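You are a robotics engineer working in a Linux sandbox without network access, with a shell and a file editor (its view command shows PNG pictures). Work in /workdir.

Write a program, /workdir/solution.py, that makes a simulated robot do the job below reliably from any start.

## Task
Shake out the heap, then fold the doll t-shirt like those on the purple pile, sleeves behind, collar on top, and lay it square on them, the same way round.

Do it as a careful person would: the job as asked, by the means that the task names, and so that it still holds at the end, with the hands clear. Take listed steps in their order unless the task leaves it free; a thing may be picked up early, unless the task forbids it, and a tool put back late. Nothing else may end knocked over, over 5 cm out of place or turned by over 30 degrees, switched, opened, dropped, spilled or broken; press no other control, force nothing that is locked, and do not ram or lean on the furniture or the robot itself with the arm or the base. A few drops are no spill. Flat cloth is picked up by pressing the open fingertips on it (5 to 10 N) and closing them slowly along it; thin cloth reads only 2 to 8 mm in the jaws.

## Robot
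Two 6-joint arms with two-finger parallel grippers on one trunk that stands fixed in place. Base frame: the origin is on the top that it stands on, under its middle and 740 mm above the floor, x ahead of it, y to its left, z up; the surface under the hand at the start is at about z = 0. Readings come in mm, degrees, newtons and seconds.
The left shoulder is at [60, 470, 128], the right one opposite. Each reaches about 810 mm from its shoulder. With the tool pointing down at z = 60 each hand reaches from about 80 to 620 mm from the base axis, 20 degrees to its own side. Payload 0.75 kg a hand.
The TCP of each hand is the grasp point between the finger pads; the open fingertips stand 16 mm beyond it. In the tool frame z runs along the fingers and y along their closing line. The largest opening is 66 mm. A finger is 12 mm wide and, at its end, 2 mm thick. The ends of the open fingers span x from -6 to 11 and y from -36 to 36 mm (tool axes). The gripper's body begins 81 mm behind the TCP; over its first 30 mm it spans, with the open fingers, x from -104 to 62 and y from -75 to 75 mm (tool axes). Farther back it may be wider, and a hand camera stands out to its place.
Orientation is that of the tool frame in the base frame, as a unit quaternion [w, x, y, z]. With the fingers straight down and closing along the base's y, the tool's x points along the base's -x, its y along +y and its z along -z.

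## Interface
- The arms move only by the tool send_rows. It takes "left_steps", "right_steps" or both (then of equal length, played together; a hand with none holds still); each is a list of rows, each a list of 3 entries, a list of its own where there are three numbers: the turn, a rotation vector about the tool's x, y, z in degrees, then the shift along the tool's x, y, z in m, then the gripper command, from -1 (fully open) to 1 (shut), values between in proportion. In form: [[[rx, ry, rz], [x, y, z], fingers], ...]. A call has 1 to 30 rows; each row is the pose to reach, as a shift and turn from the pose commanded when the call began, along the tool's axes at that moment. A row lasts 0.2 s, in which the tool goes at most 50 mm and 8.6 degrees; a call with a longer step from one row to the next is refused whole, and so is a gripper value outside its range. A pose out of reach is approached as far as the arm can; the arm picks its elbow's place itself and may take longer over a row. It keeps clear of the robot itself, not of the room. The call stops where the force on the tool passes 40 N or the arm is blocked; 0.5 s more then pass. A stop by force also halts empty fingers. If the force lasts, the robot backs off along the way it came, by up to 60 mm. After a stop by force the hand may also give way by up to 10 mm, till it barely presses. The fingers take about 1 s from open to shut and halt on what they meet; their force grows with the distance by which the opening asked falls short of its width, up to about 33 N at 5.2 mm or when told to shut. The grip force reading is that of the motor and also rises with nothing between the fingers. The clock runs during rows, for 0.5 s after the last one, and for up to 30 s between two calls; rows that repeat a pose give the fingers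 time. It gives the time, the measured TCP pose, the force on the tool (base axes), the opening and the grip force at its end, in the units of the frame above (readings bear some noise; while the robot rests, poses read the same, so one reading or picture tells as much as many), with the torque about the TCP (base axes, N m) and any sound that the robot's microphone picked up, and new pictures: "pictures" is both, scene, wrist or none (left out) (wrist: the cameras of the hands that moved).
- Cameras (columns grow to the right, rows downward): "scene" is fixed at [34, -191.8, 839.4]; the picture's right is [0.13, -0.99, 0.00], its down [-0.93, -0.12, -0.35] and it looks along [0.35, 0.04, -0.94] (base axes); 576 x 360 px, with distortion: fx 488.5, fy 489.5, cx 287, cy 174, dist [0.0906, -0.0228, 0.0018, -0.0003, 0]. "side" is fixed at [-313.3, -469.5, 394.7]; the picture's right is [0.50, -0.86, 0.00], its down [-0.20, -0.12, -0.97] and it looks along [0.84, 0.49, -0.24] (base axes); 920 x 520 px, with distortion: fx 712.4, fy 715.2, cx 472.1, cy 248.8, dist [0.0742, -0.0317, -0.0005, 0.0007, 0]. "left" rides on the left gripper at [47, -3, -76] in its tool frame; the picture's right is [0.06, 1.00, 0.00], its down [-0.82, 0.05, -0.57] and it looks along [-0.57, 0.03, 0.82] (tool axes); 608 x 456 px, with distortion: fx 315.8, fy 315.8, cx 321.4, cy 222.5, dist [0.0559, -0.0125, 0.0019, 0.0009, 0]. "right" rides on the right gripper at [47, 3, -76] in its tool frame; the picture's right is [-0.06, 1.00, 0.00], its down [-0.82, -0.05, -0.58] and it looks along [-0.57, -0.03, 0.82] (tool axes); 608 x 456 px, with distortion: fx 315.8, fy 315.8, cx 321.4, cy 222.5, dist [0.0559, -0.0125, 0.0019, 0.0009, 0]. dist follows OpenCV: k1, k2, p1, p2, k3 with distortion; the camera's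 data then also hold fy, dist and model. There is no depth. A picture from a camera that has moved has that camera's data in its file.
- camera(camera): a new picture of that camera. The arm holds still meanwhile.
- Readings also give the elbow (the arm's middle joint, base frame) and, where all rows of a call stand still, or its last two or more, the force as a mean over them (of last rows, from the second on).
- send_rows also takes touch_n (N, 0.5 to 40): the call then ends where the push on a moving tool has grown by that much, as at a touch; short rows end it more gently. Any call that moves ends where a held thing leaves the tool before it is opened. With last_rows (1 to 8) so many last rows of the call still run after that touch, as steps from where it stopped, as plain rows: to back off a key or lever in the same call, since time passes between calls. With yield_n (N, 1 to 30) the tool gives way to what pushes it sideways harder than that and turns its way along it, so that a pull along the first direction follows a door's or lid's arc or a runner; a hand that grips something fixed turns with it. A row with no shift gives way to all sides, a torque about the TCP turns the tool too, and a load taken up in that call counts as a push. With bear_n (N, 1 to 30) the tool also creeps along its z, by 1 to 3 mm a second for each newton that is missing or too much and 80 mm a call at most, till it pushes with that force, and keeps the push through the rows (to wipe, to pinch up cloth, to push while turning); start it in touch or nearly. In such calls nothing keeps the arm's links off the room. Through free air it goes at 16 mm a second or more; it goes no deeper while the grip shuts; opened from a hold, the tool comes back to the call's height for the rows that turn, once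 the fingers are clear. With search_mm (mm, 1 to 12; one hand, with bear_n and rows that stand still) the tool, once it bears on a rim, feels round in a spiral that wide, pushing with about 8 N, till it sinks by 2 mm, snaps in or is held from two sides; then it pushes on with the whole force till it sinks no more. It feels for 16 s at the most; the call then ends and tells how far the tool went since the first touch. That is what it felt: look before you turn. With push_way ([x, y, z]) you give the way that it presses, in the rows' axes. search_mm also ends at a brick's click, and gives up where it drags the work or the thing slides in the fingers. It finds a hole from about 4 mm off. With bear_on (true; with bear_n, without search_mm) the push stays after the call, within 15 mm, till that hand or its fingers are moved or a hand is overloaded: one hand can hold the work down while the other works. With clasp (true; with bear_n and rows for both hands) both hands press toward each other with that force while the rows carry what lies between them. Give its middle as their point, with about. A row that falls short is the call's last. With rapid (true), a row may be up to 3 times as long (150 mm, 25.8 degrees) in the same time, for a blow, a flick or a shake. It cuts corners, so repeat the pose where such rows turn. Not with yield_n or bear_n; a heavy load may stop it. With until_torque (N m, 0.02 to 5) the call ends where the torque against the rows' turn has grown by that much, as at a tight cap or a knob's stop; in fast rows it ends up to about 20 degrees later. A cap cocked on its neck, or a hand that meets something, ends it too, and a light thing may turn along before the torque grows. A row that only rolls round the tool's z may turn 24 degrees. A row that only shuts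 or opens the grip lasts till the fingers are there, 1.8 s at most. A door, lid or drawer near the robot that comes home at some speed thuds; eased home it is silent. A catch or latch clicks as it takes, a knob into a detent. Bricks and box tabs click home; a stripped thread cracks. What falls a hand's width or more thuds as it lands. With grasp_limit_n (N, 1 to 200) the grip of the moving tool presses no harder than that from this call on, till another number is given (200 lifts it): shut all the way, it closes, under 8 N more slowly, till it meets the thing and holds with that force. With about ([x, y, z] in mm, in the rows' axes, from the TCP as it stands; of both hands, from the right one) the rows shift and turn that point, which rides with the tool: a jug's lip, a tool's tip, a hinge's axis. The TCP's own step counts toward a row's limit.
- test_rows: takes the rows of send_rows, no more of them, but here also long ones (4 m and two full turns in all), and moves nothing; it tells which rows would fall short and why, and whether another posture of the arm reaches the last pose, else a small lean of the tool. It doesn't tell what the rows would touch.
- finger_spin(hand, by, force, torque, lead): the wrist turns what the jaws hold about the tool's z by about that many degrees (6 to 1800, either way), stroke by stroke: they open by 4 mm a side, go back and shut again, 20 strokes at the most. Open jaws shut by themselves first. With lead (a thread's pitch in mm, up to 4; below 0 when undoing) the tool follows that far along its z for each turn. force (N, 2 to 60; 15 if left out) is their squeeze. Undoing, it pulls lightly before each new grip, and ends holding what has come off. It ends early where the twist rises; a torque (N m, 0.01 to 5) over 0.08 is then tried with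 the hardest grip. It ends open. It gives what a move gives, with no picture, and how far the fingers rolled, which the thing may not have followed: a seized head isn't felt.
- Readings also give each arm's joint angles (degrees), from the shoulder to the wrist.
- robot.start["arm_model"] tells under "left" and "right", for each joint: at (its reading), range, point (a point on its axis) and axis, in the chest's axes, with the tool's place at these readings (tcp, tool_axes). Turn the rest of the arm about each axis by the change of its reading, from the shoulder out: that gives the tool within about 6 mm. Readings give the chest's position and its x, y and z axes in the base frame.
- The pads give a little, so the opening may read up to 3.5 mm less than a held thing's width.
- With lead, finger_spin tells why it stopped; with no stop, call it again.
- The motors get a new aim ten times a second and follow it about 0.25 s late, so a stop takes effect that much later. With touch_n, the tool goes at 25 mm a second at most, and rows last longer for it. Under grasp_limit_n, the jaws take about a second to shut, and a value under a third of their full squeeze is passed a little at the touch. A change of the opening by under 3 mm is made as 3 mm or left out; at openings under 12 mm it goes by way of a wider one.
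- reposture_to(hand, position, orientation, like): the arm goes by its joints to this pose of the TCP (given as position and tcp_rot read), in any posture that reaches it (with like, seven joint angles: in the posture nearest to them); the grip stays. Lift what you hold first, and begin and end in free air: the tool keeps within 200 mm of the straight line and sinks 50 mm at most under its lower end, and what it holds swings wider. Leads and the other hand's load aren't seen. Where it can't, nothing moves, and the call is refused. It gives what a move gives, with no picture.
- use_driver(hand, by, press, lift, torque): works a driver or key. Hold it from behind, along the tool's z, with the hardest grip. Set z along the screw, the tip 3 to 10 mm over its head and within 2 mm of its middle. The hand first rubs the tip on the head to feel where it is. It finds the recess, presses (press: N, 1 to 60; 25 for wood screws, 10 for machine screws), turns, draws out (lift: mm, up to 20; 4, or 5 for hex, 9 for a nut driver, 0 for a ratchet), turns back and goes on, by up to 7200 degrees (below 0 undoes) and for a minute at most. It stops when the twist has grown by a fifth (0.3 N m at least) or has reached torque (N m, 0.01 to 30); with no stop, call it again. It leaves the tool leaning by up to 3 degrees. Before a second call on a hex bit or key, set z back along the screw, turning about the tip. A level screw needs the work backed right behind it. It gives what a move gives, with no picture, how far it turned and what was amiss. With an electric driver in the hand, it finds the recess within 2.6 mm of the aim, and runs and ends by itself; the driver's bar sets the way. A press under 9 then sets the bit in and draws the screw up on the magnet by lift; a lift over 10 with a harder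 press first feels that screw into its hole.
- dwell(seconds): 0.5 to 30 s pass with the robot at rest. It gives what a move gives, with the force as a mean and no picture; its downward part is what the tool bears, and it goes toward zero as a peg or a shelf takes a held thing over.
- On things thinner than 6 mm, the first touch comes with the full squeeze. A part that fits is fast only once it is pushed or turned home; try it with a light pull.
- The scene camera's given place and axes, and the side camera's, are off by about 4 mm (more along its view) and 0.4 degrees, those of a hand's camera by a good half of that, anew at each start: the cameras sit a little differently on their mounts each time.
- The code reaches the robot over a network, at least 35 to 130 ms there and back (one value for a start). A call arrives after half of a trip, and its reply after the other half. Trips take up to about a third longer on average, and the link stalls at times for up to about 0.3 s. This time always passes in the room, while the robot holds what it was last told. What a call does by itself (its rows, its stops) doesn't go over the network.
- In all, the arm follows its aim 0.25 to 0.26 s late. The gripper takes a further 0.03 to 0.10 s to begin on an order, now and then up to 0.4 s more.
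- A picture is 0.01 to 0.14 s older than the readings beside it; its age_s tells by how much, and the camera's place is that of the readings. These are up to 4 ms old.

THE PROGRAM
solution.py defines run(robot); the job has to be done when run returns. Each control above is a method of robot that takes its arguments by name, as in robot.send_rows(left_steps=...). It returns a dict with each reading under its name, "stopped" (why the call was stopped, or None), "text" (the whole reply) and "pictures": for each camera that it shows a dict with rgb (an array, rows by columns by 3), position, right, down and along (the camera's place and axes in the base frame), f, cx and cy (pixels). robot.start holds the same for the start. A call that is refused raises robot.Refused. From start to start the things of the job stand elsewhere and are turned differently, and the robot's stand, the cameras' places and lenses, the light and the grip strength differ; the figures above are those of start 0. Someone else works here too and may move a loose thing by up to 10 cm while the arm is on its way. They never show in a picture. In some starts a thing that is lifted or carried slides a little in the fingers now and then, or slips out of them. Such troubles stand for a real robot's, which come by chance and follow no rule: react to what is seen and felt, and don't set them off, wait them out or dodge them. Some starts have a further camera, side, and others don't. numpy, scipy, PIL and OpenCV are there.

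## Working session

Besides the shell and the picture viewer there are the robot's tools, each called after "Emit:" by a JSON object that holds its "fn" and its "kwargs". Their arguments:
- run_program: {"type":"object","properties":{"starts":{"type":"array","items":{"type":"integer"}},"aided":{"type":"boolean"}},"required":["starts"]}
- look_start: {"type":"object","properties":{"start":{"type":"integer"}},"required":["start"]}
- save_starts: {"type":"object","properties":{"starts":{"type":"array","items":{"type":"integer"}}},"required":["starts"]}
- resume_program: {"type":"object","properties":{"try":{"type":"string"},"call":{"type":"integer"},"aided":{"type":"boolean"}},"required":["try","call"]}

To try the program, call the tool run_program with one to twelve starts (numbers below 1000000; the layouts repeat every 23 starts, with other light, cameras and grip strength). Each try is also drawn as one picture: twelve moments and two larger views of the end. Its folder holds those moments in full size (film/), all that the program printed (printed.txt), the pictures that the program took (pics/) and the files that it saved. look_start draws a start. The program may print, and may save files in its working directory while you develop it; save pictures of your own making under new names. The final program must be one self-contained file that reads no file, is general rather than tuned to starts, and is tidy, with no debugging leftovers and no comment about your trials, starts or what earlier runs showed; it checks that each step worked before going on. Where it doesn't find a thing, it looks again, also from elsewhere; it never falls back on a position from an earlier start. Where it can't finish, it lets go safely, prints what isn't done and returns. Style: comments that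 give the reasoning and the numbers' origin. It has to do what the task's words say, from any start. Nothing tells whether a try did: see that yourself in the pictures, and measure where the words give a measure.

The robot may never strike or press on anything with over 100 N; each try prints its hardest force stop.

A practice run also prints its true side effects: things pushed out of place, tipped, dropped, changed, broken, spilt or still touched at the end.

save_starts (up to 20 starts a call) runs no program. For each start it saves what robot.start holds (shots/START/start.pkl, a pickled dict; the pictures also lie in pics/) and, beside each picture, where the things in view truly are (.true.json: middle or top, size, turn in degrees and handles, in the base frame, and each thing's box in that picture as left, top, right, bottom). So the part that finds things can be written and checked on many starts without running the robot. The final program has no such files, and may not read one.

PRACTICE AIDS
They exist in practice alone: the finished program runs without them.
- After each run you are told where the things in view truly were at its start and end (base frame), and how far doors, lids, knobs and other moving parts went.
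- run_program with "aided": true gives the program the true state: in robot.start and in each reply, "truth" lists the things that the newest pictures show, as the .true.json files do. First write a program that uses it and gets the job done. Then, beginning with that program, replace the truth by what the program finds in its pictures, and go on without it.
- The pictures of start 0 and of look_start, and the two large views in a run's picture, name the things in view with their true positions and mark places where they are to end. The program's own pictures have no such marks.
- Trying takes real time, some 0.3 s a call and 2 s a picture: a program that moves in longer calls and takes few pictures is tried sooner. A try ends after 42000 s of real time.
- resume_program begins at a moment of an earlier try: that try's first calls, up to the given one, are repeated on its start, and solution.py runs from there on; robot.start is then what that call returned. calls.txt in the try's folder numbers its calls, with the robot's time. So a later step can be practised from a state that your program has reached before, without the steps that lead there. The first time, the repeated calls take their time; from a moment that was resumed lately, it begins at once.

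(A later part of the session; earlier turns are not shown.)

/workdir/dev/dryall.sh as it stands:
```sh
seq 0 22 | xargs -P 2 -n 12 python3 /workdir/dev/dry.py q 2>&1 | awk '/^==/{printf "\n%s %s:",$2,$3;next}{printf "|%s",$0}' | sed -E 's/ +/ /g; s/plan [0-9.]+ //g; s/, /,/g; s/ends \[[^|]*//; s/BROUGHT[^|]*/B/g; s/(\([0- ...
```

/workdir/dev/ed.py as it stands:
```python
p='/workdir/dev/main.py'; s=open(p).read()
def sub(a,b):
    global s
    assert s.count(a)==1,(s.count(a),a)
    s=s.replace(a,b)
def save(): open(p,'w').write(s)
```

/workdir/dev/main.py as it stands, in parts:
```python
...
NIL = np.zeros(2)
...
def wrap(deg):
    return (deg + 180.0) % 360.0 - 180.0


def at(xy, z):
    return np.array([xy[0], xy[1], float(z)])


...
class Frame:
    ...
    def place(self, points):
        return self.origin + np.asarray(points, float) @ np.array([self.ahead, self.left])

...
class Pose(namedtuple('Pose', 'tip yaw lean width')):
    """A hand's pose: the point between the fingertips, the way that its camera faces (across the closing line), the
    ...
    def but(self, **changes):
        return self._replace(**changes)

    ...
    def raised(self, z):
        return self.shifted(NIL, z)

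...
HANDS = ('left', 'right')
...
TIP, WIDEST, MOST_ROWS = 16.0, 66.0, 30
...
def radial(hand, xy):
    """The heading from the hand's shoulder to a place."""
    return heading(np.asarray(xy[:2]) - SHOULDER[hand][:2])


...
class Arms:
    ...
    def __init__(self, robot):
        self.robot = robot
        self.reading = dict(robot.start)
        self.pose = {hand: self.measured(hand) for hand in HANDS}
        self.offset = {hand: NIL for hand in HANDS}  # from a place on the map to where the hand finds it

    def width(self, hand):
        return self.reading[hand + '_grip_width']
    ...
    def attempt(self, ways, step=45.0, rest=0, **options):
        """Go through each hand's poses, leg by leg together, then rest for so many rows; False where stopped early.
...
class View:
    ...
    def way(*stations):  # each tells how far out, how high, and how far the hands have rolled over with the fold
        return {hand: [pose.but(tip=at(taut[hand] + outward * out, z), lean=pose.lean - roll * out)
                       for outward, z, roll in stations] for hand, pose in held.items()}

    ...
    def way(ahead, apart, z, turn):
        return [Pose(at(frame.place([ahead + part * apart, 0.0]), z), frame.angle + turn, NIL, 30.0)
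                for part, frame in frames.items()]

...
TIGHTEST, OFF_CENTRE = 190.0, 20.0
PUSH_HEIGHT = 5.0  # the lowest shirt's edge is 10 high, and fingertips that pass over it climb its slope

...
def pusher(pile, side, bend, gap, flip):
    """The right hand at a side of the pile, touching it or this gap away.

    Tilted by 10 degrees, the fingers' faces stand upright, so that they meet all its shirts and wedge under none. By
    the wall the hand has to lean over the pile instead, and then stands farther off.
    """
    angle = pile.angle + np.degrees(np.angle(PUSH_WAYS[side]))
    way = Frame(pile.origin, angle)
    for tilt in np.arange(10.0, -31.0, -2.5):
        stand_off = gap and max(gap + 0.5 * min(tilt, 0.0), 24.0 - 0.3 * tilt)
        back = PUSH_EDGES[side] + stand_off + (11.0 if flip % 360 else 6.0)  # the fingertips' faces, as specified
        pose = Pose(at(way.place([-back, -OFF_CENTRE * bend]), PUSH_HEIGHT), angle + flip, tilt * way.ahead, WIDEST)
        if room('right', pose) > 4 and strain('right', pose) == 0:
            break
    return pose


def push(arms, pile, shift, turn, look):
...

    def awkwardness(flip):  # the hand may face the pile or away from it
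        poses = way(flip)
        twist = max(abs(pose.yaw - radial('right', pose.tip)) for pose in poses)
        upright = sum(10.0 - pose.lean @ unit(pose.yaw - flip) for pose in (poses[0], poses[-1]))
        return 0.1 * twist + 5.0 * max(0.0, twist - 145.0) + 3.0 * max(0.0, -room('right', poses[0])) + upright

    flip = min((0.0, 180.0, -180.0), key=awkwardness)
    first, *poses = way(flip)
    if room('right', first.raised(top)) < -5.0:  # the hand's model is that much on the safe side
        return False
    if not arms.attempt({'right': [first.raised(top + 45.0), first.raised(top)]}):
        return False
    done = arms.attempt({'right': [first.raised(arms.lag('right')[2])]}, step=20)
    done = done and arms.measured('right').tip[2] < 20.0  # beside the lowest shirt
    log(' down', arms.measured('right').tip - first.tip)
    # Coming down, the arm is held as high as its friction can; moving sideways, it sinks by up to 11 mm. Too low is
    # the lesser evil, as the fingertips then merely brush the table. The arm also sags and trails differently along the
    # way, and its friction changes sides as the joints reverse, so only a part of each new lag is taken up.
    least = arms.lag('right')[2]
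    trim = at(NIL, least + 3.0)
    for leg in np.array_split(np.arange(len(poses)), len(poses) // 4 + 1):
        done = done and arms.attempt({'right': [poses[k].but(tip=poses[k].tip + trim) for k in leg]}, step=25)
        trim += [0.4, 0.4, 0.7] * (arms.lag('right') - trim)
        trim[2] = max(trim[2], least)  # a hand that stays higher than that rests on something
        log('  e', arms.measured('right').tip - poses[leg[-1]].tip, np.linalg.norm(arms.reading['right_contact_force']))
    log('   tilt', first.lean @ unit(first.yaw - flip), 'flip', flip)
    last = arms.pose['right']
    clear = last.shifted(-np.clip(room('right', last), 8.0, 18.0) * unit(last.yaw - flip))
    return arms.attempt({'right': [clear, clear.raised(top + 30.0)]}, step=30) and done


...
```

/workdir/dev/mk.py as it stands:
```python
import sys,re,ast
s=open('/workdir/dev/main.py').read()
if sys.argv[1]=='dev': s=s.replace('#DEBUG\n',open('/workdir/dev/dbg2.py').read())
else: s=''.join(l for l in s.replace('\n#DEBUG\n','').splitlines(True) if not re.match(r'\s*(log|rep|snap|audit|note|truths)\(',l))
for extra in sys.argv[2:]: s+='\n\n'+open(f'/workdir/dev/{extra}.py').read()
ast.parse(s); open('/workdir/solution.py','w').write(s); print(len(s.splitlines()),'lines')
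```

```bash
cd /workdir && python3 - <<'EOF'
exec(open('/workdir/dev/ed.py').read())
sub("PUSH_HEIGHT = 5.0  # the lowest shirt's edge is 10 high, and fingertips that pass over it climb its slope",
"""# The lowest shirt's edge is 10 high, and fingertips that pass over it climb its slope and leave it behind. They are
# 4 mm unsure. On their way toward the shoulder they may brush the table; on their way outward they would stick on it.
INWARD_HEIGHT, OUTWARD_HEIGHT = 5.0, 8.0""")
sub("""        pose = Pose(at(way.place([-back, -OFF_CENTRE * bend]), PUSH_HEIGHT), angle + flip, tilt * way.ahead, WIDEST)
""","""        spot = way.place([-back, -OFF_CENTRE * bend])
        height = np.interp(abs(wrap(angle - radial('right', spot))), (75.0, 95.0), (OUTWARD_HEIGHT, INWARD_HEIGHT))
        pose = Pose(at(spot, height), angle + flip, tilt * way.ahead, WIDEST)
""")
sub("""    first, *poses = way(flip)
""","""    first, *poses = (pose.raised(arms.lift) for pose in way(flip))
""")
sub("""    # Coming down, the arm is held as high as its friction can; moving sideways, it sinks by up to 11 mm. Too low is
    # the lesser evil, as the fingertips then merely brush the table. The arm also sags and trails differently along the
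    # way, and its friction changes sides as the joints reverse, so only a part of each new lag is taken up.
""","""    # Coming down, the arm is held as high as its friction can; moving sideways, it sinks by at least 3 mm. It sags and
    # trails differently along the way, and its friction changes sides, so only a part of each new lag is taken up.
""")
sub("""        done = done and arms.attempt({'right': [poses[k].but(tip=poses[k].tip + trim) for k in leg]}, step=25)
""","""        if done and not arms.attempt({'right': [poses[k].but(tip=poses[k].tip + trim) for k in leg]}, step=25):
            done, arms.lift = False, min(arms.lift + 3.0, 6.0)
""")
sub("""        self.offset = {hand: NIL for hand in HANDS}  # from a place on the map to where the hand finds it
""","""        self.offset = {hand: NIL for hand in HANDS}  # from a place on the map to where the hand finds it
        self.lift = 0.0  # how much higher the right hand pushes since it was stopped on the table
""")
save()
EOF
python3 dev/mk.py final && awk 'length>120' solution.py | wc -l; python3 dev/mk.py dev && sh dev/dryall.sh > /tmp/dry.txt; grep -c . /tmp/dry.txt; grep -i -E "Trace|Error|HALT" /tmp/dry.txt | cut -c1-260; cp dev/main.py dev/main_067.py; sed -n '/^def pusher/,/^def bring/p' dev/main.py
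```

```text
1378 lines
0
1467 lines
24
def pusher(pile, side, bend, gap, flip):
    """The right hand at a side of the pile, touching it or this gap away.

    Tilted by 10 degrees, the fingers' faces stand upright, so that they meet all its shirts and wedge under none. By
    the wall the hand has to lean over the pile instead, and then stands farther off.
    """
    angle = pile.angle + np.degrees(np.angle(PUSH_WAYS[side]))
    way = Frame(pile.origin, angle)
    for tilt in np.arange(10.0, -31.0, -2.5):
        stand_off = gap and max(gap + 0.5 * min(tilt, 0.0), 24.0 - 0.3 * tilt)
        back = PUSH_EDGES[side] + stand_off + (11.0 if flip % 360 else 6.0)  # the fingertips' faces, as specified
        spot = way.place([-back, -OFF_CENTRE * bend])
        height = np.interp(abs(wrap(angle - radial('right', spot))), (75.0, 95.0), (OUTWARD_HEIGHT, INWARD_HEIGHT))
        pose = Pose(at(spot, height), angle + flip, tilt * way.ahead, WIDEST)
        if room('right', pose) > 4 and strain('right', pose) == 0:
            break
    return pose


def push(arms, pile, shift, turn, look):
    """One push on a pile of this look. False where the hand has no room, came down on the pile or was stopped."""
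    top = look.face + 18.0  # just over its highest bulge
    side, bend = int(side_of(shift)), np.clip(TIGHTEST * turn / abs(shift), -1.0, 1.0)
    parts = np.linspace(0.0, 1.0, int(max(abs(shift) / 20.0, abs(np.degrees(turn)) / 4.0)) + 2)
    frames = [pushed(pile, part * shift, part * turn) for part in parts]

    def way(flip):  # the pile's place is seen within 20 mm, and its shirts lie up to 15 apart
        return [pusher(frames[0], side, bend, 38.0, flip)] + [pusher(each, side, bend, 0.0, flip) for each in frames]

    def awkwardness(flip):  # the hand may face the pile or away from it
        poses = way(flip)
        twist = max(abs(pose.yaw - radial('right', pose.tip)) for pose in poses)
        upright = sum(10.0 - pose.lean @ unit(pose.yaw - flip) for pose in (poses[0], poses[-1]))
        return 0.1 * twist + 5.0 * max(0.0, twist - 145.0) + 3.0 * max(0.0, -room('right', poses[0])) + upright

    flip = min((0.0, 180.0, -180.0), key=awkwardness)
    first, *poses = (pose.raised(arms.lift) for pose in way(flip))
    if room('right', first.raised(top)) < -5.0:  # the hand's model is that much on the safe side
        return False
    if not arms.attempt({'right': [first.raised(top + 45.0), first.raised(top)]}):
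        return False
    done = arms.attempt({'right': [first.raised(arms.lag('right')[2])]}, step=20)
    done = done and arms.measured('right').tip[2] < 20.0  # beside the lowest shirt
    log(' down', arms.measured('right').tip - first.tip)
    # Coming down, the arm is held as high as its friction can; moving sideways, it sinks by at least 3 mm. It sags and
    # trails differently along the way, and its friction changes sides, so only a part of each new lag is taken up.
    least = arms.lag('right')[2]
    trim = at(NIL, least + 3.0)
    for leg in np.array_split(np.arange(len(poses)), len(poses) // 4 + 1):
        if done and not arms.attempt({'right': [poses[k].but(tip=poses[k].tip + trim) for k in leg]}, step=25):
            done, arms.lift = False, min(arms.lift + 3.0, 6.0)
        trim += [0.4, 0.4, 0.7] * (arms.lag('right') - trim)
        trim[2] = max(trim[2], least)  # a hand that stays higher than that rests on something
        log('  e', arms.measured('right').tip - poses[leg[-1]].tip, np.linalg.norm(arms.reading['right_contact_force']))
    log('   tilt', first.lean @ unit(first.yaw - flip), 'flip', flip)
    last = arms.pose['right']
    clear = last.shifted(-np.clip(room('right', last), 8.0, 18.0) * unit(last.yaw - flip))
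    return arms.attempt({'right': [clear, clear.raised(top + 30.0)]}, step=30) and done


def bring(arms, pile, look, goal, slack, taken=NOTHING):
```

Emit:
{"fn": "run_program", "kwargs": {"starts": [241,309,333,217,256,302], "aided": true}}

```text
start 241: the program ran to its end; ended at 321 s after 169 calls; force stops 0; side effects: none; picture: runs/067_start241/film.png
truly, at the start (base frame, mm): purple doll t-shirt middle [390.0, -195.0, 21.0], its own corners (two of the hem, then the upper outer ends) [[303.0, -243.0, 2.0], [355.0, -250.0, 21.0], [445.0, -305.0, 3.0], [393.0, -95.0, 1.0]], the middle of its top edge [459.0, -256.0, 8.0], 26% lying open; blue eye middle [364.0, 353.0, 64.0], turned -90.0 degrees; eye clamp middle [351.0, 335.0, 58.0], turned -90.0 degrees; blue eye middle [364.0, 317.0, 64.0], turned -90.0 degrees; folded doll t-shirt middle [390.0, -464.0, 30.0], turned -111.0 degrees; folded doll t-shirt middle [398.0, -469.0, 10.0], turned -114.0 degrees; leaflet middle [639.0, 335.0, 133.0], turned -90.0 degrees; scrap tray middle [285.0, 200.0, 11.0], turned -86.0 degrees
truly, at the end (base frame, mm): purple doll t-shirt middle [388.0, -431.0, 53.0], its own corners (two of the hem, then the upper outer ends) [[457.0, -438.0, 53.0], [438.0, -490.0, 47.0], [426.0, -414.0, 51.0], [410.0, -456.0, 52.0]], the middle of its top edge [473.0, -462.0, 42.0], 28% lying open; blue eye middle [364.0, 353.0, 64.0], turned -90.0 degrees; blue eye middle [364.0, 317.0, 64.0], turned -90.0 degrees; scrap tray middle [285.0, 200.0, 11.0], turned -86.0 degrees; folded doll t-shirt middle [400.0, -431.0, 30.0], turned -114.0 degrees; folded doll t-shirt middle [396.0, -440.0, 10.0], turned -113.0 degrees; leaflet middle [639.0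, 335.0, 133.0], turned -90.0 degrees
The shirt lies folded on the pile.

start 309: the program ran to its end; ended at 299 s after 154 calls; force stops 0; side effects: none; picture: runs/067_start309/film.png
truly, at the start (base frame, mm): purple doll t-shirt middle [326.0, -125.0, 21.0], its own corners (two of the hem, then the upper outer ends) [[254.0, -195.0, 2.0], [306.0, -188.0, 21.0], [407.0, -218.0, 3.0], [302.0, -28.0, 1.0]], the middle of its top edge [407.0, -167.0, 8.0], 27% lying open; blue eye middle [314.0, 353.0, 64.0], turned -90.0 degrees; folded doll t-shirt middle [377.0, -479.0, 30.0], turned -112.0 degrees; blue eye middle [314.0, 317.0, 64.0], turned -90.0 degrees; folded doll t-shirt middle [385.0, -483.0, 10.0], turned -115.0 degrees; leaflet middle [589.0, 335.0, 133.0], turned -90.0 degrees; scrap tray middle [235.0, 200.0, 11.0], turned -86.0 degrees
truly, at the end (base frame, mm): purple doll t-shirt middle [349.0, -473.0, 52.0], its own corners (two of the hem, then the upper outer ends) [[427.0, -447.0, 50.0], [411.0, -519.0, 47.0], [379.0, -500.0, 56.0], [370.0, -491.0, 55.0]], the middle of its top edge [440.0, -496.0, 44.0], 29% lying open; blue eye middle [314.0, 353.0, 64.0], turned -90.0 degrees; blue eye middle [314.0, 317.0, 64.0], turned -90.0 degrees; scrap tray middle [235.0, 200.0, 11.0], turned -86.0 degrees; leaflet middle [589.0, 335.0, 133.0], turned -90.0 degrees; folded doll t-shirt middle [367.0, -479.0, 30.0], turned -108.0 degrees; folded doll t-shirt middle [365.0, -488.0, 10.0], turned -110.0 degrees
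The shirt lies folded on the pile.

start 333: the program ran to its end; ended at 330 s after 172 calls; force stops 0; side effects: none; picture: runs/067_start333/film.png
truly, at the start (base frame, mm): purple doll t-shirt middle [390.0, -195.0, 21.0], its own corners (two of the hem, then the upper outer ends) [[303.0, -243.0, 2.0], [355.0, -250.0, 21.0], [445.0, -305.0, 3.0], [393.0, -95.0, 1.0]], the middle of its top edge [459.0, -256.0, 8.0], 26% lying open; blue eye middle [364.0, 353.0, 64.0], turned -90.0 degrees; eye clamp middle [351.0, 335.0, 58.0], turned -90.0 degrees; blue eye middle [364.0, 317.0, 64.0], turned -90.0 degrees; folded doll t-shirt middle [390.0, -464.0, 30.0], turned -111.0 degrees; leaflet middle [639.0, 335.0, 133.0], turned -90.0 degrees; folded doll t-shirt middle [398.0, -469.0, 10.0], turned -114.0 degrees; scrap tray middle [285.0, 200.0, 11.0], turned -86.0 degrees
truly, at the end (base frame, mm): purple doll t-shirt middle [387.0, -455.0, 52.0], its own corners (two of the hem, then the upper outer ends) [[458.0, -420.0, 46.0], [450.0, -510.0, 46.0], [421.0, -462.0, 51.0], [414.0, -478.0, 58.0]], the middle of its top edge [471.0, -481.0, 42.0], 29% lying open; blue eye middle [364.0, 353.0, 64.0], turned -90.0 degrees; blue eye middle [364.0, 317.0, 64.0], turned -90.0 degrees; scrap tray middle [285.0, 200.0, 11.0], turned -86.0 degrees; folded doll t-shirt middle [395.0, -456.0, 30.0], turned -106.0 degrees; folded doll t-shirt middle [394.0, -466.0, 10.0], turned -108.0 degrees; leaflet middle [639.0, 335.0, 133.0], turned -90.0 degrees
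The shirt lies folded on the pile.

start 217: the program ran to its end; ended at 297 s after 153 calls; force stops 0; side effects: none; picture: runs/067_start217/film.png
truly, at the start (base frame, mm): purple doll t-shirt middle [326.0, -125.0, 21.0], its own corners (two of the hem, then the upper outer ends) [[254.0, -195.0, 2.0], [306.0, -187.0, 21.0], [407.0, -218.0, 3.0], [302.0, -28.0, 1.0]], the middle of its top edge [407.0, -166.0, 8.0], 27% lying open; blue eye middle [314.0, 353.0, 64.0], turned -90.0 degrees; blue eye middle [314.0, 317.0, 64.0], turned -90.0 degrees; leaflet middle [589.0, 335.0, 133.0], turned -90.0 degrees; folded doll t-shirt middle [377.0, -479.0, 30.0], turned -112.0 degrees; folded doll t-shirt middle [385.0, -483.0, 10.0], turned -115.0 degrees; scrap tray middle [235.0, 200.0, 11.0], turned -86.0 degrees
truly, at the end (base frame, mm): purple doll t-shirt middle [367.0, -464.0, 52.0], its own corners (two of the hem, then the upper outer ends) [[451.0, -439.0, 51.0], [430.0, -504.0, 47.0], [407.0, -419.0, 52.0], [379.0, -503.0, 54.0]], the middle of its top edge [456.0, -499.0, 44.0], 28% lying open; blue eye middle [314.0, 353.0, 64.0], turned -90.0 degrees; blue eye middle [314.0, 317.0, 64.0], turned -90.0 degrees; scrap tray middle [235.0, 200.0, 11.0], turned -86.0 degrees; leaflet middle [589.0, 335.0, 133.0], turned -90.0 degrees; folded doll t-shirt middle [375.0, -467.0, 30.0], turned -108.0 degrees; folded doll t-shirt middle [377.0, -478.0, 10.0], turned -110.0 degrees
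The shirt lies folded on the pile.

start 256: the program ran to its end; ended at 288 s after 150 calls; force stops 0; side effects: none; picture: runs/067_start256/film.png
truly, at the start (base frame, mm): purple doll t-shirt middle [383.0, -135.0, 21.0], its own corners (two of the hem, then the upper outer ends) [[299.0, -189.0, 2.0], [351.0, -192.0, 21.0], [444.0, -242.0, 3.0], [380.0, -35.0, 1.0]], the middle of its top edge [455.0, -192.0, 8.0], 27% lying open; folded doll t-shirt middle [301.0, -444.0, 30.0], turned -82.0 degrees; folded doll t-shirt middle [310.0, -436.0, 10.0], turned -85.0 degrees; scrap tray middle [235.0, 200.0, 11.0], turned -86.0 degrees
truly, at the end (base frame, mm): purple doll t-shirt middle [287.0, -446.0, 51.0], its own corners (two of the hem, then the upper outer ends) [[351.0, -411.0, 49.0], [349.0, -478.0, 49.0], [338.0, -421.0, 49.0], [320.0, -484.0, 54.0]], the middle of its top edge [382.0, -440.0, 42.0], 30% lying open; blue eye middle [314.0, 317.0, 64.0], turned -90.0 degrees; scrap tray middle [235.0, 200.0, 11.0], turned -86.0 degrees; leaflet middle [589.0, 335.0, 133.0], turned -90.0 degrees; folded doll t-shirt middle [307.0, -439.0, 30.0], turned -85.0 degrees; folded doll t-shirt middle [309.0, -433.0, 10.0], turned -87.0 degrees
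The shirt lies folded on the pile.

start 302: the program ran to its end; ended at 278 s after 141 calls; force stops 0; side effects: none; picture: runs/067_start302/film.png
truly, at the start (base frame, mm): purple doll t-shirt middle [383.0, -135.0, 21.0], its own corners (two of the hem, then the upper outer ends) [[299.0, -189.0, 2.0], [351.0, -192.0, 21.0], [444.0, -242.0, 3.0], [380.0, -35.0, 1.0]], the middle of its top edge [455.0, -192.0, 8.0], 27% lying open; blue eye middle [314.0, 353.0, 64.0], turned -90.0 degrees; blue eye middle [314.0, 317.0, 64.0], turned -90.0 degrees; leaflet middle [589.0, 335.0, 133.0], turned -90.0 degrees; folded doll t-shirt middle [301.0, -444.0, 30.0], turned -82.0 degrees; folded doll t-shirt middle [311.0, -435.0, 10.0], turned -85.0 degrees; scrap tray middle [235.0, 200.0, 11.0], turned -86.0 degrees
truly, at the end (base frame, mm): purple doll t-shirt middle [280.0, -437.0, 52.0], its own corners (two of the hem, then the upper outer ends) [[338.0, -405.0, 50.0], [337.0, -469.0, 49.0], [326.0, -411.0, 50.0], [318.0, -465.0, 53.0]], the middle of its top edge [375.0, -442.0, 43.0], 30% lying open; blue eye middle [314.0, 353.0, 64.0], turned -90.0 degrees; blue eye middle [314.0, 317.0, 64.0], turned -90.0 degrees; scrap tray middle [235.0, 200.0, 11.0], turned -86.0 degrees; leaflet middle [589.0, 335.0, 133.0], turned -90.0 degrees; folded doll t-shirt middle [296.0, -439.0, 30.0], turned -88.0 degrees; folded doll t-shirt middle [295.0, -432.0, 10.0], turned -89.0 degrees
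The shirt lies folded on the pile.
```

```bash
cd /workdir && python3 dev/mk.py final; for d in runs/067_start*; do echo "== $d"; grep -E "plan|down|  e \[|TEXT|tilt|SLID" $d/log.txt | sed -E 's/plan [0-9.]+ \[(\([^)]*\)).*/plan \1/; s/  e \[ *(-?[0-9]+) +(-?[0-9]+) +(-?[0-9]+)\] ([0-9]+).*/\3@\4/; s/ down \[ *(-?[0-9]+) +(-?[0-9]+) +(-?[0-9]+)\]/d\3/' | awk '/plan|SLID/{printf " ||"} {printf " %s",$0}' | sed -E 's/ +/ /g; s/plan //g; s/tilt /t/g; s/ flip /f/g; s/\.0//g' | cut -c1-700; echo; grep ^END $d/log.txt | cut -c1-250; done
```

```text
1378 lines
== runs/067_start217
 || (2, 97, 22) d1 -2@12 0@10 t10f-180 || (1, 115, -8) d1 -1@8 -1@7 t-17.5f0 || (1, 82, -6) d-1 1@6 -0@6 t10f0 || (1, 93, 15) d1 -3@6 0@7 t10f0 || SLID 0 d1 -1@8 t10f0 || (3, 58, 4) d1 -6@14 -2@13 t10f180 || (3, 255, -69) d0 -1@8 1@4 1@3 -6@12 -2@13 t10f180 || (3, 38, -7) d-1 -6@12 t10f180 || (2, 18, -3) d0 -2@14 t5f-180

END pile [ 375 -467] -18.0 lower [([  5, -10,  -2])] corners [[-83, -71, 65], [84, -71, 48], [75, 68, 59], [-84, 70, 49]] oc [[64, 50, 51], [64, -18, 47], [16, 56, 52], [15, -33, 54]] neck [[87, -5, 44]] centre [[-9, 0, 52]] top 72.0 {'lies_open': 0.
== runs/067_start241
 || (2, 115, 34) d-2 -2@13 -2@12 -1@9 t10f-180 || (1, 236, 26) d0 -1@2 2@8 1@7 1@11 t10f0 || (0, 22, -1) d0 1@6 t10f0 || (1, 29, -6) d1 -2@8 t10f0 || (3, 33, -8) d0 -6@12 -3@11 t10f180 || SLID 0 d2 -0@8 t10f0 || (3, 69, 10) d0 -5@11 0@11 t10f180 || (1, 25, -1) d0 -0@13 t10f-180 || (3, 270, -82) d-1 1@9 2@8 -1@10 -2@6 -6@12 -3@13 t10f180

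END pile [ 400 -431] -24.0 lower [([  0, -10,   1])] corners [[-81, -76, 54], [84, -69, 62], [58, 85, 48], [-93, 61, 58]] oc [[55, 17, 53], [59, -38, 47], [17, 26, 51], [19, -19, 52]] neck [[79, 1, 42]] centre [[-11, -5, 53]] top 73.0 {'lies_open': 0
== runs/067_start256
 || (1, 272, 20) d0 -2@9 -1@8 3@7 -0@7 t-10f0 || (3, 25, 5) d-0 -4@11 t10f180 || (1, 24, 3) d-0 -2@8 t10f0 || SLID 16.8 d2 1@7 t10f0 || (3, 162, -36) d-0 -4@10 -2@11 -0@10 t10f180 || (3, 102, 19) d-0 -2@8 0@8 t10f180

END pile [ 307 -439] 5.0 lower [([ 3,  6, -2])] corners [[-92, 69, 51], [-102, -59, 57], [62, -89, 58], [71, 70, 52]] oc [[46, 24, 49], [38, -43, 49], [32, 15, 49], [9, -46, 54]] neck [[75, -8, 42]] centre [[-21, -5, 51]] top 71.0 {'lies_open': 0.3}
== runs/067_start302
 || (1, 253, 16) d0 -0@9 -1@8 2@7 0@6 t-10f0 || (3, 25, 3) d0 -4@11 t10f180 || (1, 28, 6) d0 -1@8 t10f0 || SLID 8.5 d-1 1@7 t10f0 || (3, 155, -39) d-0 -4@13 -1@12 -0@11 t10f180 || (3, 25, 7) d1 -3@9 t10f180 || (3, 77, 19) d0 -2@8 0@7 t10f180

END pile [ 296 -439] 2.0 lower [([-1,  7, -1])] corners [[-98, -66, 58], [66, -86, 52], [72, 75, 57], [-86, 74, 56]] oc [[43, 33, 50], [40, -31, 49], [31, 27, 50], [21, -27, 53]] neck [[79, -6, 43]] centre [[-16, 3, 52]] top 75.0 {'lies_open': 0.3}
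== runs/067_start309
 || (2, 97, 22) d-0 -2@12 -1@11 t10f-180 || (1, 164, -2) d1 -1@8 -0@8 -1@7 t-17.5f0 || (1, 108, 11) d-0 0@7 0@7 t10f0 || SLID 5.1 d4 -1@7 t10f0 || (3, 97, 7) d-0 -5@11 1@10 t10f180 || (1, 35, -5) d1 -2@11 t10f-180 || (3, 265, -68) d0 -5@4 0@4 0@12 1@11 -0@11 t10f180

END pile [ 367 -479] -18.0 lower [([ 1, -9, -2])] corners [[-93, -68, 58], [75, -64, 61], [52, 87, 59], [-102, 61, 50]] oc [[47, 49, 50], [54, -24, 47], [18, -16, 56], [7, -10, 55]] neck [[75, 6, 44]] centre [[-19, 0, 52]] top 73.0 {'lies_open': 0.29
== runs/067_start333
 || (2, 115, 17) d-1 -3@11 -1@10 t10f-180 || (1, 242, 25) d1 2@2 -1@6 0@7 1@8 t-7.5f0 || (0, 20, -2) d2 1@5 t10f0 || SLID 0 d1 -0@6 t10f0 || (3, 69, 0) d0 -6@11 -2@11 t10f180 || (3, 261, -68) d1 -0@9 -0@9 -0@5 -5@11 -2@11 t10f180

END pile [ 395 -456] -16.0 lower [([  2, -10,  -2])] corners [[-85, -74, 59], [82, -74, 66], [58, 88, 61], [-87, 65, 60]] oc [[51, 52, 46], [68, -37, 46], [27, 1, 51], [24, -16, 58]] neck [[80, -3, 42]] centre [[-8, -1, 52]] top 73.0 {'lies_open': 0.
```

```bash
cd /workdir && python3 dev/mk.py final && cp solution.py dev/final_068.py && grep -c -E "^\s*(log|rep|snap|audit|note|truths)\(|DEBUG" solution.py
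```

```text
1378 lines
0
```

Emit:
{"fn": "run_program", "kwargs": {"starts": [335,336,337,338,339,340,341,342,343,344,345,346]}}

```text
start 335: the program ran to its end; ended at 259 s after 128 calls; force stops 0; side effects: none; picture: runs/068_start335/film.png
truly, at the start (base frame, mm): purple doll t-shirt middle [307.0, -136.0, 21.0], its own corners (two of the hem, then the upper outer ends) [[258.0, -223.0, 2.0], [306.0, -201.0, 21.0], [411.0, -202.0, 3.0], [257.0, -50.0, 1.0]], the middle of its top edge [397.0, -153.0, 8.0], 26% lying open; scrap tray middle [235.0, 200.0, 11.0], turned -86.0 degrees; folded doll t-shirt middle [430.0, -455.0, 30.0], turned -65.0 degrees; folded doll t-shirt middle [436.0, -443.0, 10.0], turned -67.0 degrees
truly, at the end (base frame, mm): purple doll t-shirt middle [413.0, -465.0, 53.0], its own corners (two of the hem, then the upper outer ends) [[460.0, -419.0, 50.0], [488.0, -463.0, 43.0], [418.0, -484.0, 62.0], [460.0, -452.0, 47.0]], the middle of its top edge [496.0, -418.0, 42.0], 29% lying open; scrap tray middle [235.0, 200.0, 11.0], turned -86.0 degrees; leaflet middle [589.0, 335.0, 133.0], turned -90.0 degrees; folded doll t-shirt middle [429.0, -452.0, 30.0], turned -62.0 degrees; folded doll t-shirt middle [425.0, -447.0, 10.0], turned -64.0 degrees
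The shirt lies folded on the pile.

start 336: the program ran to its end; ended at 267 s after 132 calls; force stops 0; side effects: none; picture: runs/068_start336/film.png
truly, at the start (base frame, mm): purple doll t-shirt middle [361.0, -126.0, 21.0], its own corners (two of the hem, then the upper outer ends) [[334.0, -223.0, 2.0], [375.0, -190.0, 21.0], [477.0, -165.0, 3.0], [291.0, -54.0, 1.0]], the middle of its top edge [452.0, -121.0, 8.0], 27% lying open; blue eye middle [314.0, 353.0, 64.0], turned -90.0 degrees; blue eye middle [314.0, 317.0, 64.0], turned -90.0 degrees; leaflet middle [589.0, 335.0, 133.0], turned -90.0 degrees; folded doll t-shirt middle [405.0, -473.0, 30.0], turned -120.0 degrees; folded doll t-shirt middle [413.0, -474.0, 10.0], turned -123.0 degrees; scrap tray middle [235.0, 200.0, 11.0], turned -86.0 degrees
truly, at the end (base frame, mm): purple doll t-shirt middle [399.0, -475.0, 53.0], its own corners (two of the hem, then the upper outer ends) [[478.0, -500.0, 48.0], [429.0, -549.0, 50.0], [393.0, -511.0, 65.0], [419.0, -489.0, 45.0]], the middle of its top edge [482.0, -519.0, 44.0], 28% lying open; blue eye middle [314.0, 353.0, 64.0], turned -90.0 degrees; blue eye middle [314.0, 317.0, 64.0], turned -90.0 degrees; scrap tray middle [235.0, 200.0, 11.0], turned -86.0 degrees; leaflet middle [589.0, 335.0, 133.0], turned -90.0 degrees; folded doll t-shirt middle [413.0, -473.0, 30.0], turned -123.0 degrees; folded doll t-shirt middle [407.0, -476.0, 10.0], turned -121.0 degrees
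The shirt lies folded on the pile.

start 337: the program ran to its end; ended at 237 s after 128 calls; force stops 0; side effects: none; picture: runs/068_start337/film.png
truly, at the start (base frame, mm): purple doll t-shirt middle [316.0, -135.0, 21.0], its own corners (two of the hem, then the upper outer ends) [[288.0, -232.0, 2.0], [329.0, -199.0, 21.0], [432.0, -175.0, 3.0], [247.0, -63.0, 1.0]], the middle of its top edge [407.0, -131.0, 8.0], 27% lying open; folded doll t-shirt middle [336.0, -401.0, 30.0], turned -84.0 degrees; blue eye middle [314.0, 353.0, 64.0], turned -90.0 degrees; folded doll t-shirt middle [346.0, -393.0, 10.0], turned -86.0 degrees; blue eye middle [314.0, 317.0, 64.0], turned -90.0 degrees; leaflet middle [589.0, 335.0, 133.0], turned -90.0 degrees; scrap tray middle [235.0, 200.0, 11.0], turned -86.0 degrees
truly, at the end (base frame, mm): purple doll t-shirt middle [332.0, -402.0, 52.0], its own corners (two of the hem, then the upper outer ends) [[392.0, -372.0, 49.0], [398.0, -403.0, 50.0], [372.0, -359.0, 50.0], [380.0, -429.0, 56.0]], the middle of its top edge [423.0, -407.0, 43.0], 28% lying open; blue eye middle [314.0, 353.0, 64.0], turned -90.0 degrees; blue eye middle [314.0, 317.0, 64.0], turned -90.0 degrees; scrap tray middle [235.0, 200.0, 11.0], turned -86.0 degrees; leaflet middle [589.0, 335.0, 133.0], turned -90.0 degrees; folded doll t-shirt middle [343.0, -400.0, 30.0], turned -84.0 degrees; folded doll t-shirt middle [343.0, -399.0, 10.0], turned -85.0 degrees
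The shirt lies folded on the pile.

start 338: the program ran to its end; ended at 265 s after 140 calls; force stops 0; side effects: none; picture: runs/068_start338/film.png
truly, at the start (base frame, mm): purple doll t-shirt middle [380.0, -126.0, 21.0], its own corners (two of the hem, then the upper outer ends) [[356.0, -224.0, 2.0], [396.0, -190.0, 21.0], [498.0, -161.0, 3.0], [308.0, -57.0, 1.0]], the middle of its top edge [471.0, -118.0, 8.0], 26% lying open; blue eye middle [314.0, 353.0, 64.0], turned -90.0 degrees; blue eye middle [314.0, 317.0, 64.0], turned -90.0 degrees; leaflet middle [589.0, 335.0, 133.0], turned -90.0 degrees; folded doll t-shirt middle [386.0, -427.0, 30.0], turned -117.0 degrees; folded doll t-shirt middle [394.0, -429.0, 10.0], turned -120.0 degrees; scrap tray middle [235.0, 200.0, 11.0], turned -86.0 degrees
truly, at the end (base frame, mm): purple doll t-shirt middle [397.0, -438.0, 51.0], its own corners (two of the hem, then the upper outer ends) [[469.0, -406.0, 49.0], [450.0, -503.0, 47.0], [449.0, -432.0, 45.0], [417.0, -468.0, 57.0]], the middle of its top edge [484.0, -476.0, 42.0], 31% lying open; blue eye middle [314.0, 353.0, 64.0], turned -90.0 degrees; blue eye middle [314.0, 317.0, 64.0], turned -90.0 degrees; scrap tray middle [235.0, 200.0, 11.0], turned -86.0 degrees; leaflet middle [589.0, 335.0, 133.0], turned -90.0 degrees; folded doll t-shirt middle [415.0, -448.0, 30.0], turned -118.0 degrees; folded doll t-shirt middle [403.0, -443.0, 10.0], turned -115.0 degrees
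The shirt lies folded on the pile.

start 339: the program ran to its end; ended at 264 s after 131 calls; force stops 0; side effects: none; picture: runs/068_start339/film.png
truly, at the start (base frame, mm): purple doll t-shirt middle [285.0, -181.0, 21.0], its own corners (two of the hem, then the upper outer ends) [[215.0, -253.0, 2.0], [266.0, -244.0, 21.0], [368.0, -272.0, 3.0], [258.0, -85.0, 1.0]], the middle of its top edge [368.0, -221.0, 8.0], 27% lying open; blue eye middle [314.0, 353.0, 64.0], turned -90.0 degrees; folded doll t-shirt middle [312.0, -421.0, 30.0], turned -98.0 degrees; blue eye middle [314.0, 317.0, 64.0], turned -90.0 degrees; folded doll t-shirt middle [320.0, -426.0, 10.0], turned -101.0 degrees; leaflet middle [589.0, 335.0, 133.0], turned -90.0 degrees; scrap tray middle [235.0, 200.0, 11.0], turned -86.0 degrees
truly, at the end (base frame, mm): purple doll t-shirt middle [295.0, -417.0, 52.0], its own corners (two of the hem, then the upper outer ends) [[361.0, -389.0, 49.0], [358.0, -436.0, 49.0], [340.0, -374.0, 52.0], [339.0, -440.0, 54.0]], the middle of its top edge [390.0, -428.0, 42.0], 28% lying open; blue eye middle [314.0, 353.0, 64.0], turned -90.0 degrees; blue eye middle [314.0, 317.0, 64.0], turned -90.0 degrees; scrap tray middle [235.0, 200.0, 11.0], turned -86.0 degrees; leaflet middle [589.0, 335.0, 133.0], turned -90.0 degrees; folded doll t-shirt middle [305.0, -418.0, 30.0], turned -98.0 degrees; folded doll t-shirt middle [305.0, -423.0, 10.0], turned -96.0 degrees
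The shirt lies folded on the pile.

start 340: the program ran to its end; ended at 261 s after 119 calls; force stops 0; side effects: none; picture: runs/068_start340/film.png
truly, at the start (base frame, mm): purple doll t-shirt middle [368.0, -197.0, 21.0], its own corners (two of the hem, then the upper outer ends) [[308.0, -277.0, 2.0], [358.0, -261.0, 21.0], [463.0, -275.0, 3.0], [329.0, -105.0, 1.0]], the middle of its top edge [455.0, -224.0, 8.0], 26% lying open; folded doll t-shirt middle [418.0, -426.0, 30.0], turned -80.0 degrees; folded doll t-shirt middle [427.0, -415.0, 10.0], turned -83.0 degrees; scrap tray middle [235.0, 200.0, 11.0], turned -86.0 degrees
truly, at the end (base frame, mm): purple doll t-shirt middle [415.0, -424.0, 53.0], its own corners (two of the hem, then the upper outer ends) [[470.0, -365.0, 47.0], [481.0, -438.0, 48.0], [440.0, -384.0, 49.0], [466.0, -444.0, 56.0]], the middle of its top edge [505.0, -396.0, 43.0], 29% lying open; blue eye middle [314.0, 317.0, 64.0], turned -90.0 degrees; scrap tray middle [235.0, 200.0, 11.0], turned -86.0 degrees; leaflet middle [589.0, 335.0, 133.0], turned -90.0 degrees; folded doll t-shirt middle [436.0, -419.0, 30.0], turned -78.0 degrees; folded doll t-shirt middle [433.0, -416.0, 10.0], turned -78.0 degrees
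The shirt lies folded on the pile.

start 341: the program ran to its end; ended at 260 s after 126 calls; force stops 0; side effects: none; picture: runs/068_start341/film.png
truly, at the start (base frame, mm): purple doll t-shirt middle [358.0, -210.0, 21.0], its own corners (two of the hem, then the upper outer ends) [[308.0, -297.0, 2.0], [356.0, -275.0, 21.0], [462.0, -276.0, 3.0], [309.0, -123.0, 1.0]], the middle of its top edge [448.0, -227.0, 8.0], 27% lying open; blue eye middle [314.0, 353.0, 64.0], turned -90.0 degrees; blue eye middle [314.0, 317.0, 64.0], turned -90.0 degrees; leaflet middle [589.0, 335.0, 133.0], turned -90.0 degrees; folded doll t-shirt middle [444.0, -480.0, 30.0], turned -62.0 degrees; folded doll t-shirt middle [449.0, -470.0, 10.0], turned -65.0 degrees; scrap tray middle [235.0, 200.0, 11.0], turned -86.0 degrees
truly, at the end (base frame, mm): purple doll t-shirt middle [435.0, -470.0, 52.0], its own corners (two of the hem, then the upper outer ends) [[487.0, -412.0, 47.0], [501.0, -467.0, 49.0], [444.0, -409.0, 49.0], [475.0, -461.0, 49.0]], the middle of its top edge [512.0, -419.0, 42.0], 29% lying open; blue eye middle [314.0, 353.0, 64.0], turned -90.0 degrees; blue eye middle [314.0, 317.0, 64.0], turned -90.0 degrees; scrap tray middle [235.0, 200.0, 11.0], turned -86.0 degrees; leaflet middle [589.0, 335.0, 133.0], turned -90.0 degrees; folded doll t-shirt middle [448.0, -462.0, 30.0], turned -59.0 degrees; folded doll t-shirt middle [448.0, -461.0, 10.0], turned -60.0 degrees
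The shirt lies folded on the pile.

start 342: the program ran to its end; ended at 262 s after 141 calls; force stops 0; side effects: none; picture: runs/068_start342/film.png
truly, at the start (base frame, mm): purple doll t-shirt middle [371.0, -115.0, 21.0], its own corners (two of the hem, then the upper outer ends) [[328.0, -205.0, 2.0], [374.0, -180.0, 21.0], [479.0, -174.0, 3.0], [316.0, -32.0, 1.0]], the middle of its top edge [462.0, -126.0, 8.0], 27% lying open; folded doll t-shirt middle [371.0, -375.0, 30.0], turned -110.0 degrees; folded doll t-shirt middle [379.0, -380.0, 10.0], turned -113.0 degrees; scrap tray middle [235.0, 200.0, 11.0], turned -86.0 degrees
truly, at the end (base frame, mm): purple doll t-shirt middle [359.0, -387.0, 53.0], its own corners (two of the hem, then the upper outer ends) [[424.0, -401.0, 47.0], [403.0, -440.0, 45.0], [426.0, -371.0, 51.0], [378.0, -418.0, 51.0]], the middle of its top edge [445.0, -424.0, 42.0], 28% lying open; blue eye middle [314.0, 353.0, 64.0], turned -90.0 degrees; blue eye middle [314.0, 317.0, 64.0], turned -90.0 degrees; scrap tray middle [235.0, 200.0, 11.0], turned -86.0 degrees; leaflet middle [589.0, 335.0, 133.0], turned -90.0 degrees; folded doll t-shirt middle [372.0, -388.0, 30.0], turned -115.0 degrees; folded doll t-shirt middle [363.0, -394.0, 10.0], turned -114.0 degrees
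The shirt lies folded on the pile.

start 343: the program ran to its end; ended at 254 s after 130 calls; force stops 0; side effects: none; picture: runs/068_start343/film.png
truly, at the start (base frame, mm): purple doll t-shirt middle [416.0, -178.0, 21.0], its own corners (two of the hem, then the upper outer ends) [[342.0, -246.0, 2.0], [394.0, -240.0, 21.0], [494.0, -273.0, 3.0], [395.0, -81.0, 1.0]], the middle of its top edge [496.0, -222.0, 8.0], 27% lying open; blue eye middle [364.0, 353.0, 64.0], turned -90.0 degrees; folded doll t-shirt middle [393.0, -377.0, 30.0], turned -109.0 degrees; eye clamp middle [351.0, 335.0, 58.0], turned -90.0 degrees; blue eye middle [364.0, 317.0, 64.0], turned -90.0 degrees; folded doll t-shirt middle [401.0, -383.0, 10.0], turned -112.0 degrees; leaflet middle [639.0, 335.0, 133.0], turned -90.0 degrees; scrap tray middle [285.0, 200.0, 11.0], turned -86.0 degrees
truly, at the end (base frame, mm): purple doll t-shirt middle [400.0, -368.0, 53.0], its own corners (two of the hem, then the upper outer ends) [[477.0, -352.0, 52.0], [453.0, -406.0, 50.0], [448.0, -371.0, 45.0], [430.0, -410.0, 59.0]], the middle of its top edge [487.0, -397.0, 42.0], 29% lying open; blue eye middle [364.0, 353.0, 64.0], turned -90.0 degrees; blue eye middle [364.0, 317.0, 64.0], turned -90.0 degrees; scrap tray middle [285.0, 200.0, 11.0], turned -86.0 degrees; leaflet middle [639.0, 335.0, 133.0], turned -90.0 degrees; folded doll t-shirt middle [406.0, -367.0, 30.0], turned -109.0 degrees; folded doll t-shirt middle [402.0, -376.0, 10.0], turned -107.0 degrees
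The shirt lies folded on the pile.

start 344: the program ran to its end; ended at 254 s after 131 calls; force stops 0; side effects: none; picture: runs/068_start344/film.png
truly, at the start (base frame, mm): purple doll t-shirt middle [342.0, -105.0, 21.0], its own corners (two of the hem, then the upper outer ends) [[256.0, -156.0, 2.0], [309.0, -161.0, 21.0], [400.0, -214.0, 3.0], [342.0, -5.0, 1.0]], the middle of its top edge [412.0, -164.0, 8.0], 26% lying open; folded doll t-shirt middle [307.0, -406.0, 30.0], turned -66.0 degrees; folded doll t-shirt middle [313.0, -394.0, 10.0], turned -69.0 degrees; scrap tray middle [235.0, 200.0, 11.0], turned -86.0 degrees
truly, at the end (base frame, mm): purple doll t-shirt middle [295.0, -421.0, 52.0], its own corners (two of the hem, then the upper outer ends) [[350.0, -364.0, 50.0], [362.0, -430.0, 50.0], [349.0, -424.0, 48.0], [331.0, -423.0, 62.0]], the middle of its top edge [379.0, -389.0, 42.0], 30% lying open; scrap tray middle [235.0, 200.0, 11.0], turned -86.0 degrees; leaflet middle [589.0, 335.0, 133.0], turned -90.0 degrees; folded doll t-shirt middle [309.0, -410.0, 30.0], turned -70.0 degrees; folded doll t-shirt middle [305.0, -401.0, 10.0], turned -67.0 degrees
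The shirt lies folded on the pile.

start 345: the program ran to its end; ended at 268 s after 136 calls; force stops 0; side effects: none; picture: runs/068_start345/film.png
truly, at the start (base frame, mm): purple doll t-shirt middle [400.0, -124.0, 21.0], its own corners (two of the hem, then the upper outer ends) [[365.0, -219.0, 2.0], [409.0, -189.0, 21.0], [513.0, -171.0, 3.0], [336.0, -47.0, 1.0]], the middle of its top edge [491.0, -125.0, 8.0], 26% lying open; blue eye middle [314.0, 353.0, 64.0], turned -90.0 degrees; folded doll t-shirt middle [313.0, -485.0, 30.0], turned -68.0 degrees; blue eye middle [314.0, 317.0, 64.0], turned -90.0 degrees; folded doll t-shirt middle [319.0, -473.0, 10.0], turned -70.0 degrees; leaflet middle [589.0, 335.0, 133.0], turned -90.0 degrees; scrap tray middle [235.0, 200.0, 11.0], turned -86.0 degrees
truly, at the end (base frame, mm): purple doll t-shirt middle [300.0, -477.0, 52.0], its own corners (two of the hem, then the upper outer ends) [[356.0, -417.0, 48.0], [370.0, -480.0, 49.0], [340.0, -444.0, 45.0], [336.0, -507.0, 55.0]], the middle of its top edge [386.0, -440.0, 42.0], 30% lying open; blue eye middle [314.0, 353.0, 64.0], turned -90.0 degrees; blue eye middle [314.0, 317.0, 64.0], turned -90.0 degrees; scrap tray middle [235.0, 200.0, 11.0], turned -86.0 degrees; leaflet middle [589.0, 335.0, 133.0], turned -90.0 degrees; folded doll t-shirt middle [321.0, -471.0, 30.0], turned -66.0 degrees; folded doll t-shirt middle [322.0, -461.0, 10.0], turned -72.0 degrees
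The shirt lies folded on the pile.

start 346: the program ran to its end; ended at 235 s after 122 calls; force stops 0; side effects: none; picture: runs/068_start346/film.png
truly, at the start (base frame, mm): purple doll t-shirt middle [340.0, -197.0, 21.0], its own corners (two of the hem, then the upper outer ends) [[264.0, -264.0, 2.0], [317.0, -258.0, 21.0], [416.0, -293.0, 3.0], [320.0, -99.0, 1.0]], the middle of its top edge [419.0, -243.0, 8.0], 27% lying open; blue eye middle [314.0, 353.0, 64.0], turned -90.0 degrees; blue eye middle [314.0, 317.0, 64.0], turned -90.0 degrees; leaflet middle [589.0, 335.0, 133.0], turned -90.0 degrees; folded doll t-shirt middle [398.0, -467.0, 30.0], turned -112.0 degrees; scrap tray middle [235.0, 200.0, 11.0], turned -86.0 degrees; folded doll t-shirt middle [406.0, -472.0, 10.0], turned -114.0 degrees
truly, at the end (base frame, mm): purple doll t-shirt middle [398.0, -465.0, 53.0], its own corners (two of the hem, then the upper outer ends) [[483.0, -441.0, 48.0], [442.0, -523.0, 47.0], [402.0, -486.0, 63.0], [431.0, -488.0, 54.0]], the middle of its top edge [487.0, -501.0, 42.0], 29% lying open; blue eye middle [314.0, 353.0, 64.0], turned -90.0 degrees; blue eye middle [314.0, 317.0, 64.0], turned -90.0 degrees; scrap tray middle [235.0, 200.0, 11.0], turned -86.0 degrees; leaflet middle [589.0, 335.0, 133.0], turned -90.0 degrees; folded doll t-shirt middle [411.0, -464.0, 30.0], turned -114.0 degrees; folded doll t-shirt middle [404.0, -470.0, 10.0], turned -111.0 degrees
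The shirt lies folded on the pile.
```

```bash
cd /workdir; python3 dev/fin.py 068 4 335,429,-452,-62 336,413,-473,-123 337,343,-400,-84 338,415,-448,-118 339,305,-418,-98 340,436,-419,-78 341,448,-462,-59 342,372,-388,-115 343,406,-367,-109 344,309,-410,-70 345,321,-471,-66 346,411,-464,-114
python3 - <<'EOF'
import numpy as np
D={335:((429,-452,-62),(413,-465),(496,-418),(460,-419),(488,-463),(425,-447),(430,-455),(436,-443)),
336:((413,-473,-123),(399,-475),(482,-519),(478,-500),(429,-549),(407,-476),(405,-473),(413,-474)),
337:((343,-400,-84),(332,-402),(423,-407),(392,-372),(398,-403),(343,-399),(336,-401),(346,-393)),
338:((415,-448,-118),(397,-438),(484,-476),(469,-406),(450,-503),(403,-443),(386,-427),(394,-429)),
339:((305,-418,-98),(295,-417),(390,-428),(361,-389),(358,-436),(305,-423),(312,-421),(320,-426)),
340:((436,-419,-78),(415,-424),(505,-396),(470,-365),(481,-438),(433,-416),(418,-426),(427,-415)),
341:((448,-462,-59),(435,-470),(512,-419),(487,-412),(501,-467),(448,-461),(444,-480),(449,-470)),
342:((372,-388,-115),(359,-387),(445,-424),(424,-401),(403,-440),(363,-394),(371,-375),(379,-380)),
343:((406,-367,-109),(400,-368),(487,-397),(477,-352),(453,-406),(402,-376),(393,-377),(401,-383)),
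344:((309,-410,-70),(295,-421),(379,-389),(350,-364),(362,-430),(305,-401),(307,-406),(313,-394)),
345:((321,-471,-66),(300,-477),(386,-440),(356,-417),(370,-480),(322,-461),(313,-485),(319,-473)),
346:((411,-464,-114),(398,-465),(487,-501),(483,-441),(442,-523),(404,-470),(398,-467),(406,-472))}
for k,(p,c,n,h1,h2,low,t0,l0) in D.items():
    a=np.radians(p[2]+90); R=np.array([[np.cos(a),np.sin(a)],[-np.sin(a),np.cos(a)]]); L=lambda q:(R@(np.array(q)-p[:2])).round().astype(int).tolist()
    print(k,'centre',L(c),'neck',L(n),'hem',L(h1),L(h2),'lower',L(low),'moved',round(np.hypot(*(np.array(p[:2])-t0))),round(np.hypot(*(np.array(low)-l0))))
EOF
```

```text
335 centre [-20, -4] neck [75, -1] hem [43, 15] [47, -37] lower [-1, 6] moved 3 12
336 centre [-11, -9] neck [83, -1] hem [69, 13] [55, -55] lower [-3, -6] moved 8 6
337 centre [-11, -1] neck [79, -15] hem [52, 23] [54, -9] lower [0, 1] moved 7 7
338 centre [-21, 0] neck [74, 8] hem [28, 62] [57, -32] lower [-13, -1] moved 36 17
339 centre [-10, 0] neck [86, 2] hem [51, 37] [55, -10] lower [1, -5] moved 8 15
340 centre [-22, -1] neck [72, 8] hem [44, 46] [40, -28] lower [-2, 4] moved 19 6
341 centre [-15, 0] neck [77, 4] hem [59, 23] [43, -32] lower [1, 1] moved 18 9
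342 centre [-12, -5] neck [81, -2] hem [53, 10] [50, -34] lower [-6, -9] moved 13 21
343 centre [-5, -3] neck [86, -2] hem [62, 37] [57, -22] lower [-1, -10] moved 16 7
344 centre [-17, -6] neck [73, -4] hem [54, 29] [43, -37] lower [-1, 10] moved 4 11
345 centre [-22, 3] neck [72, 2] hem [54, 35] [41, -28] lower [5, 9] moved 16 12
346 centre [-11, -6] neck [84, -3] hem [56, 50] [52, -41] lower [-4, -8] moved 13 3
```

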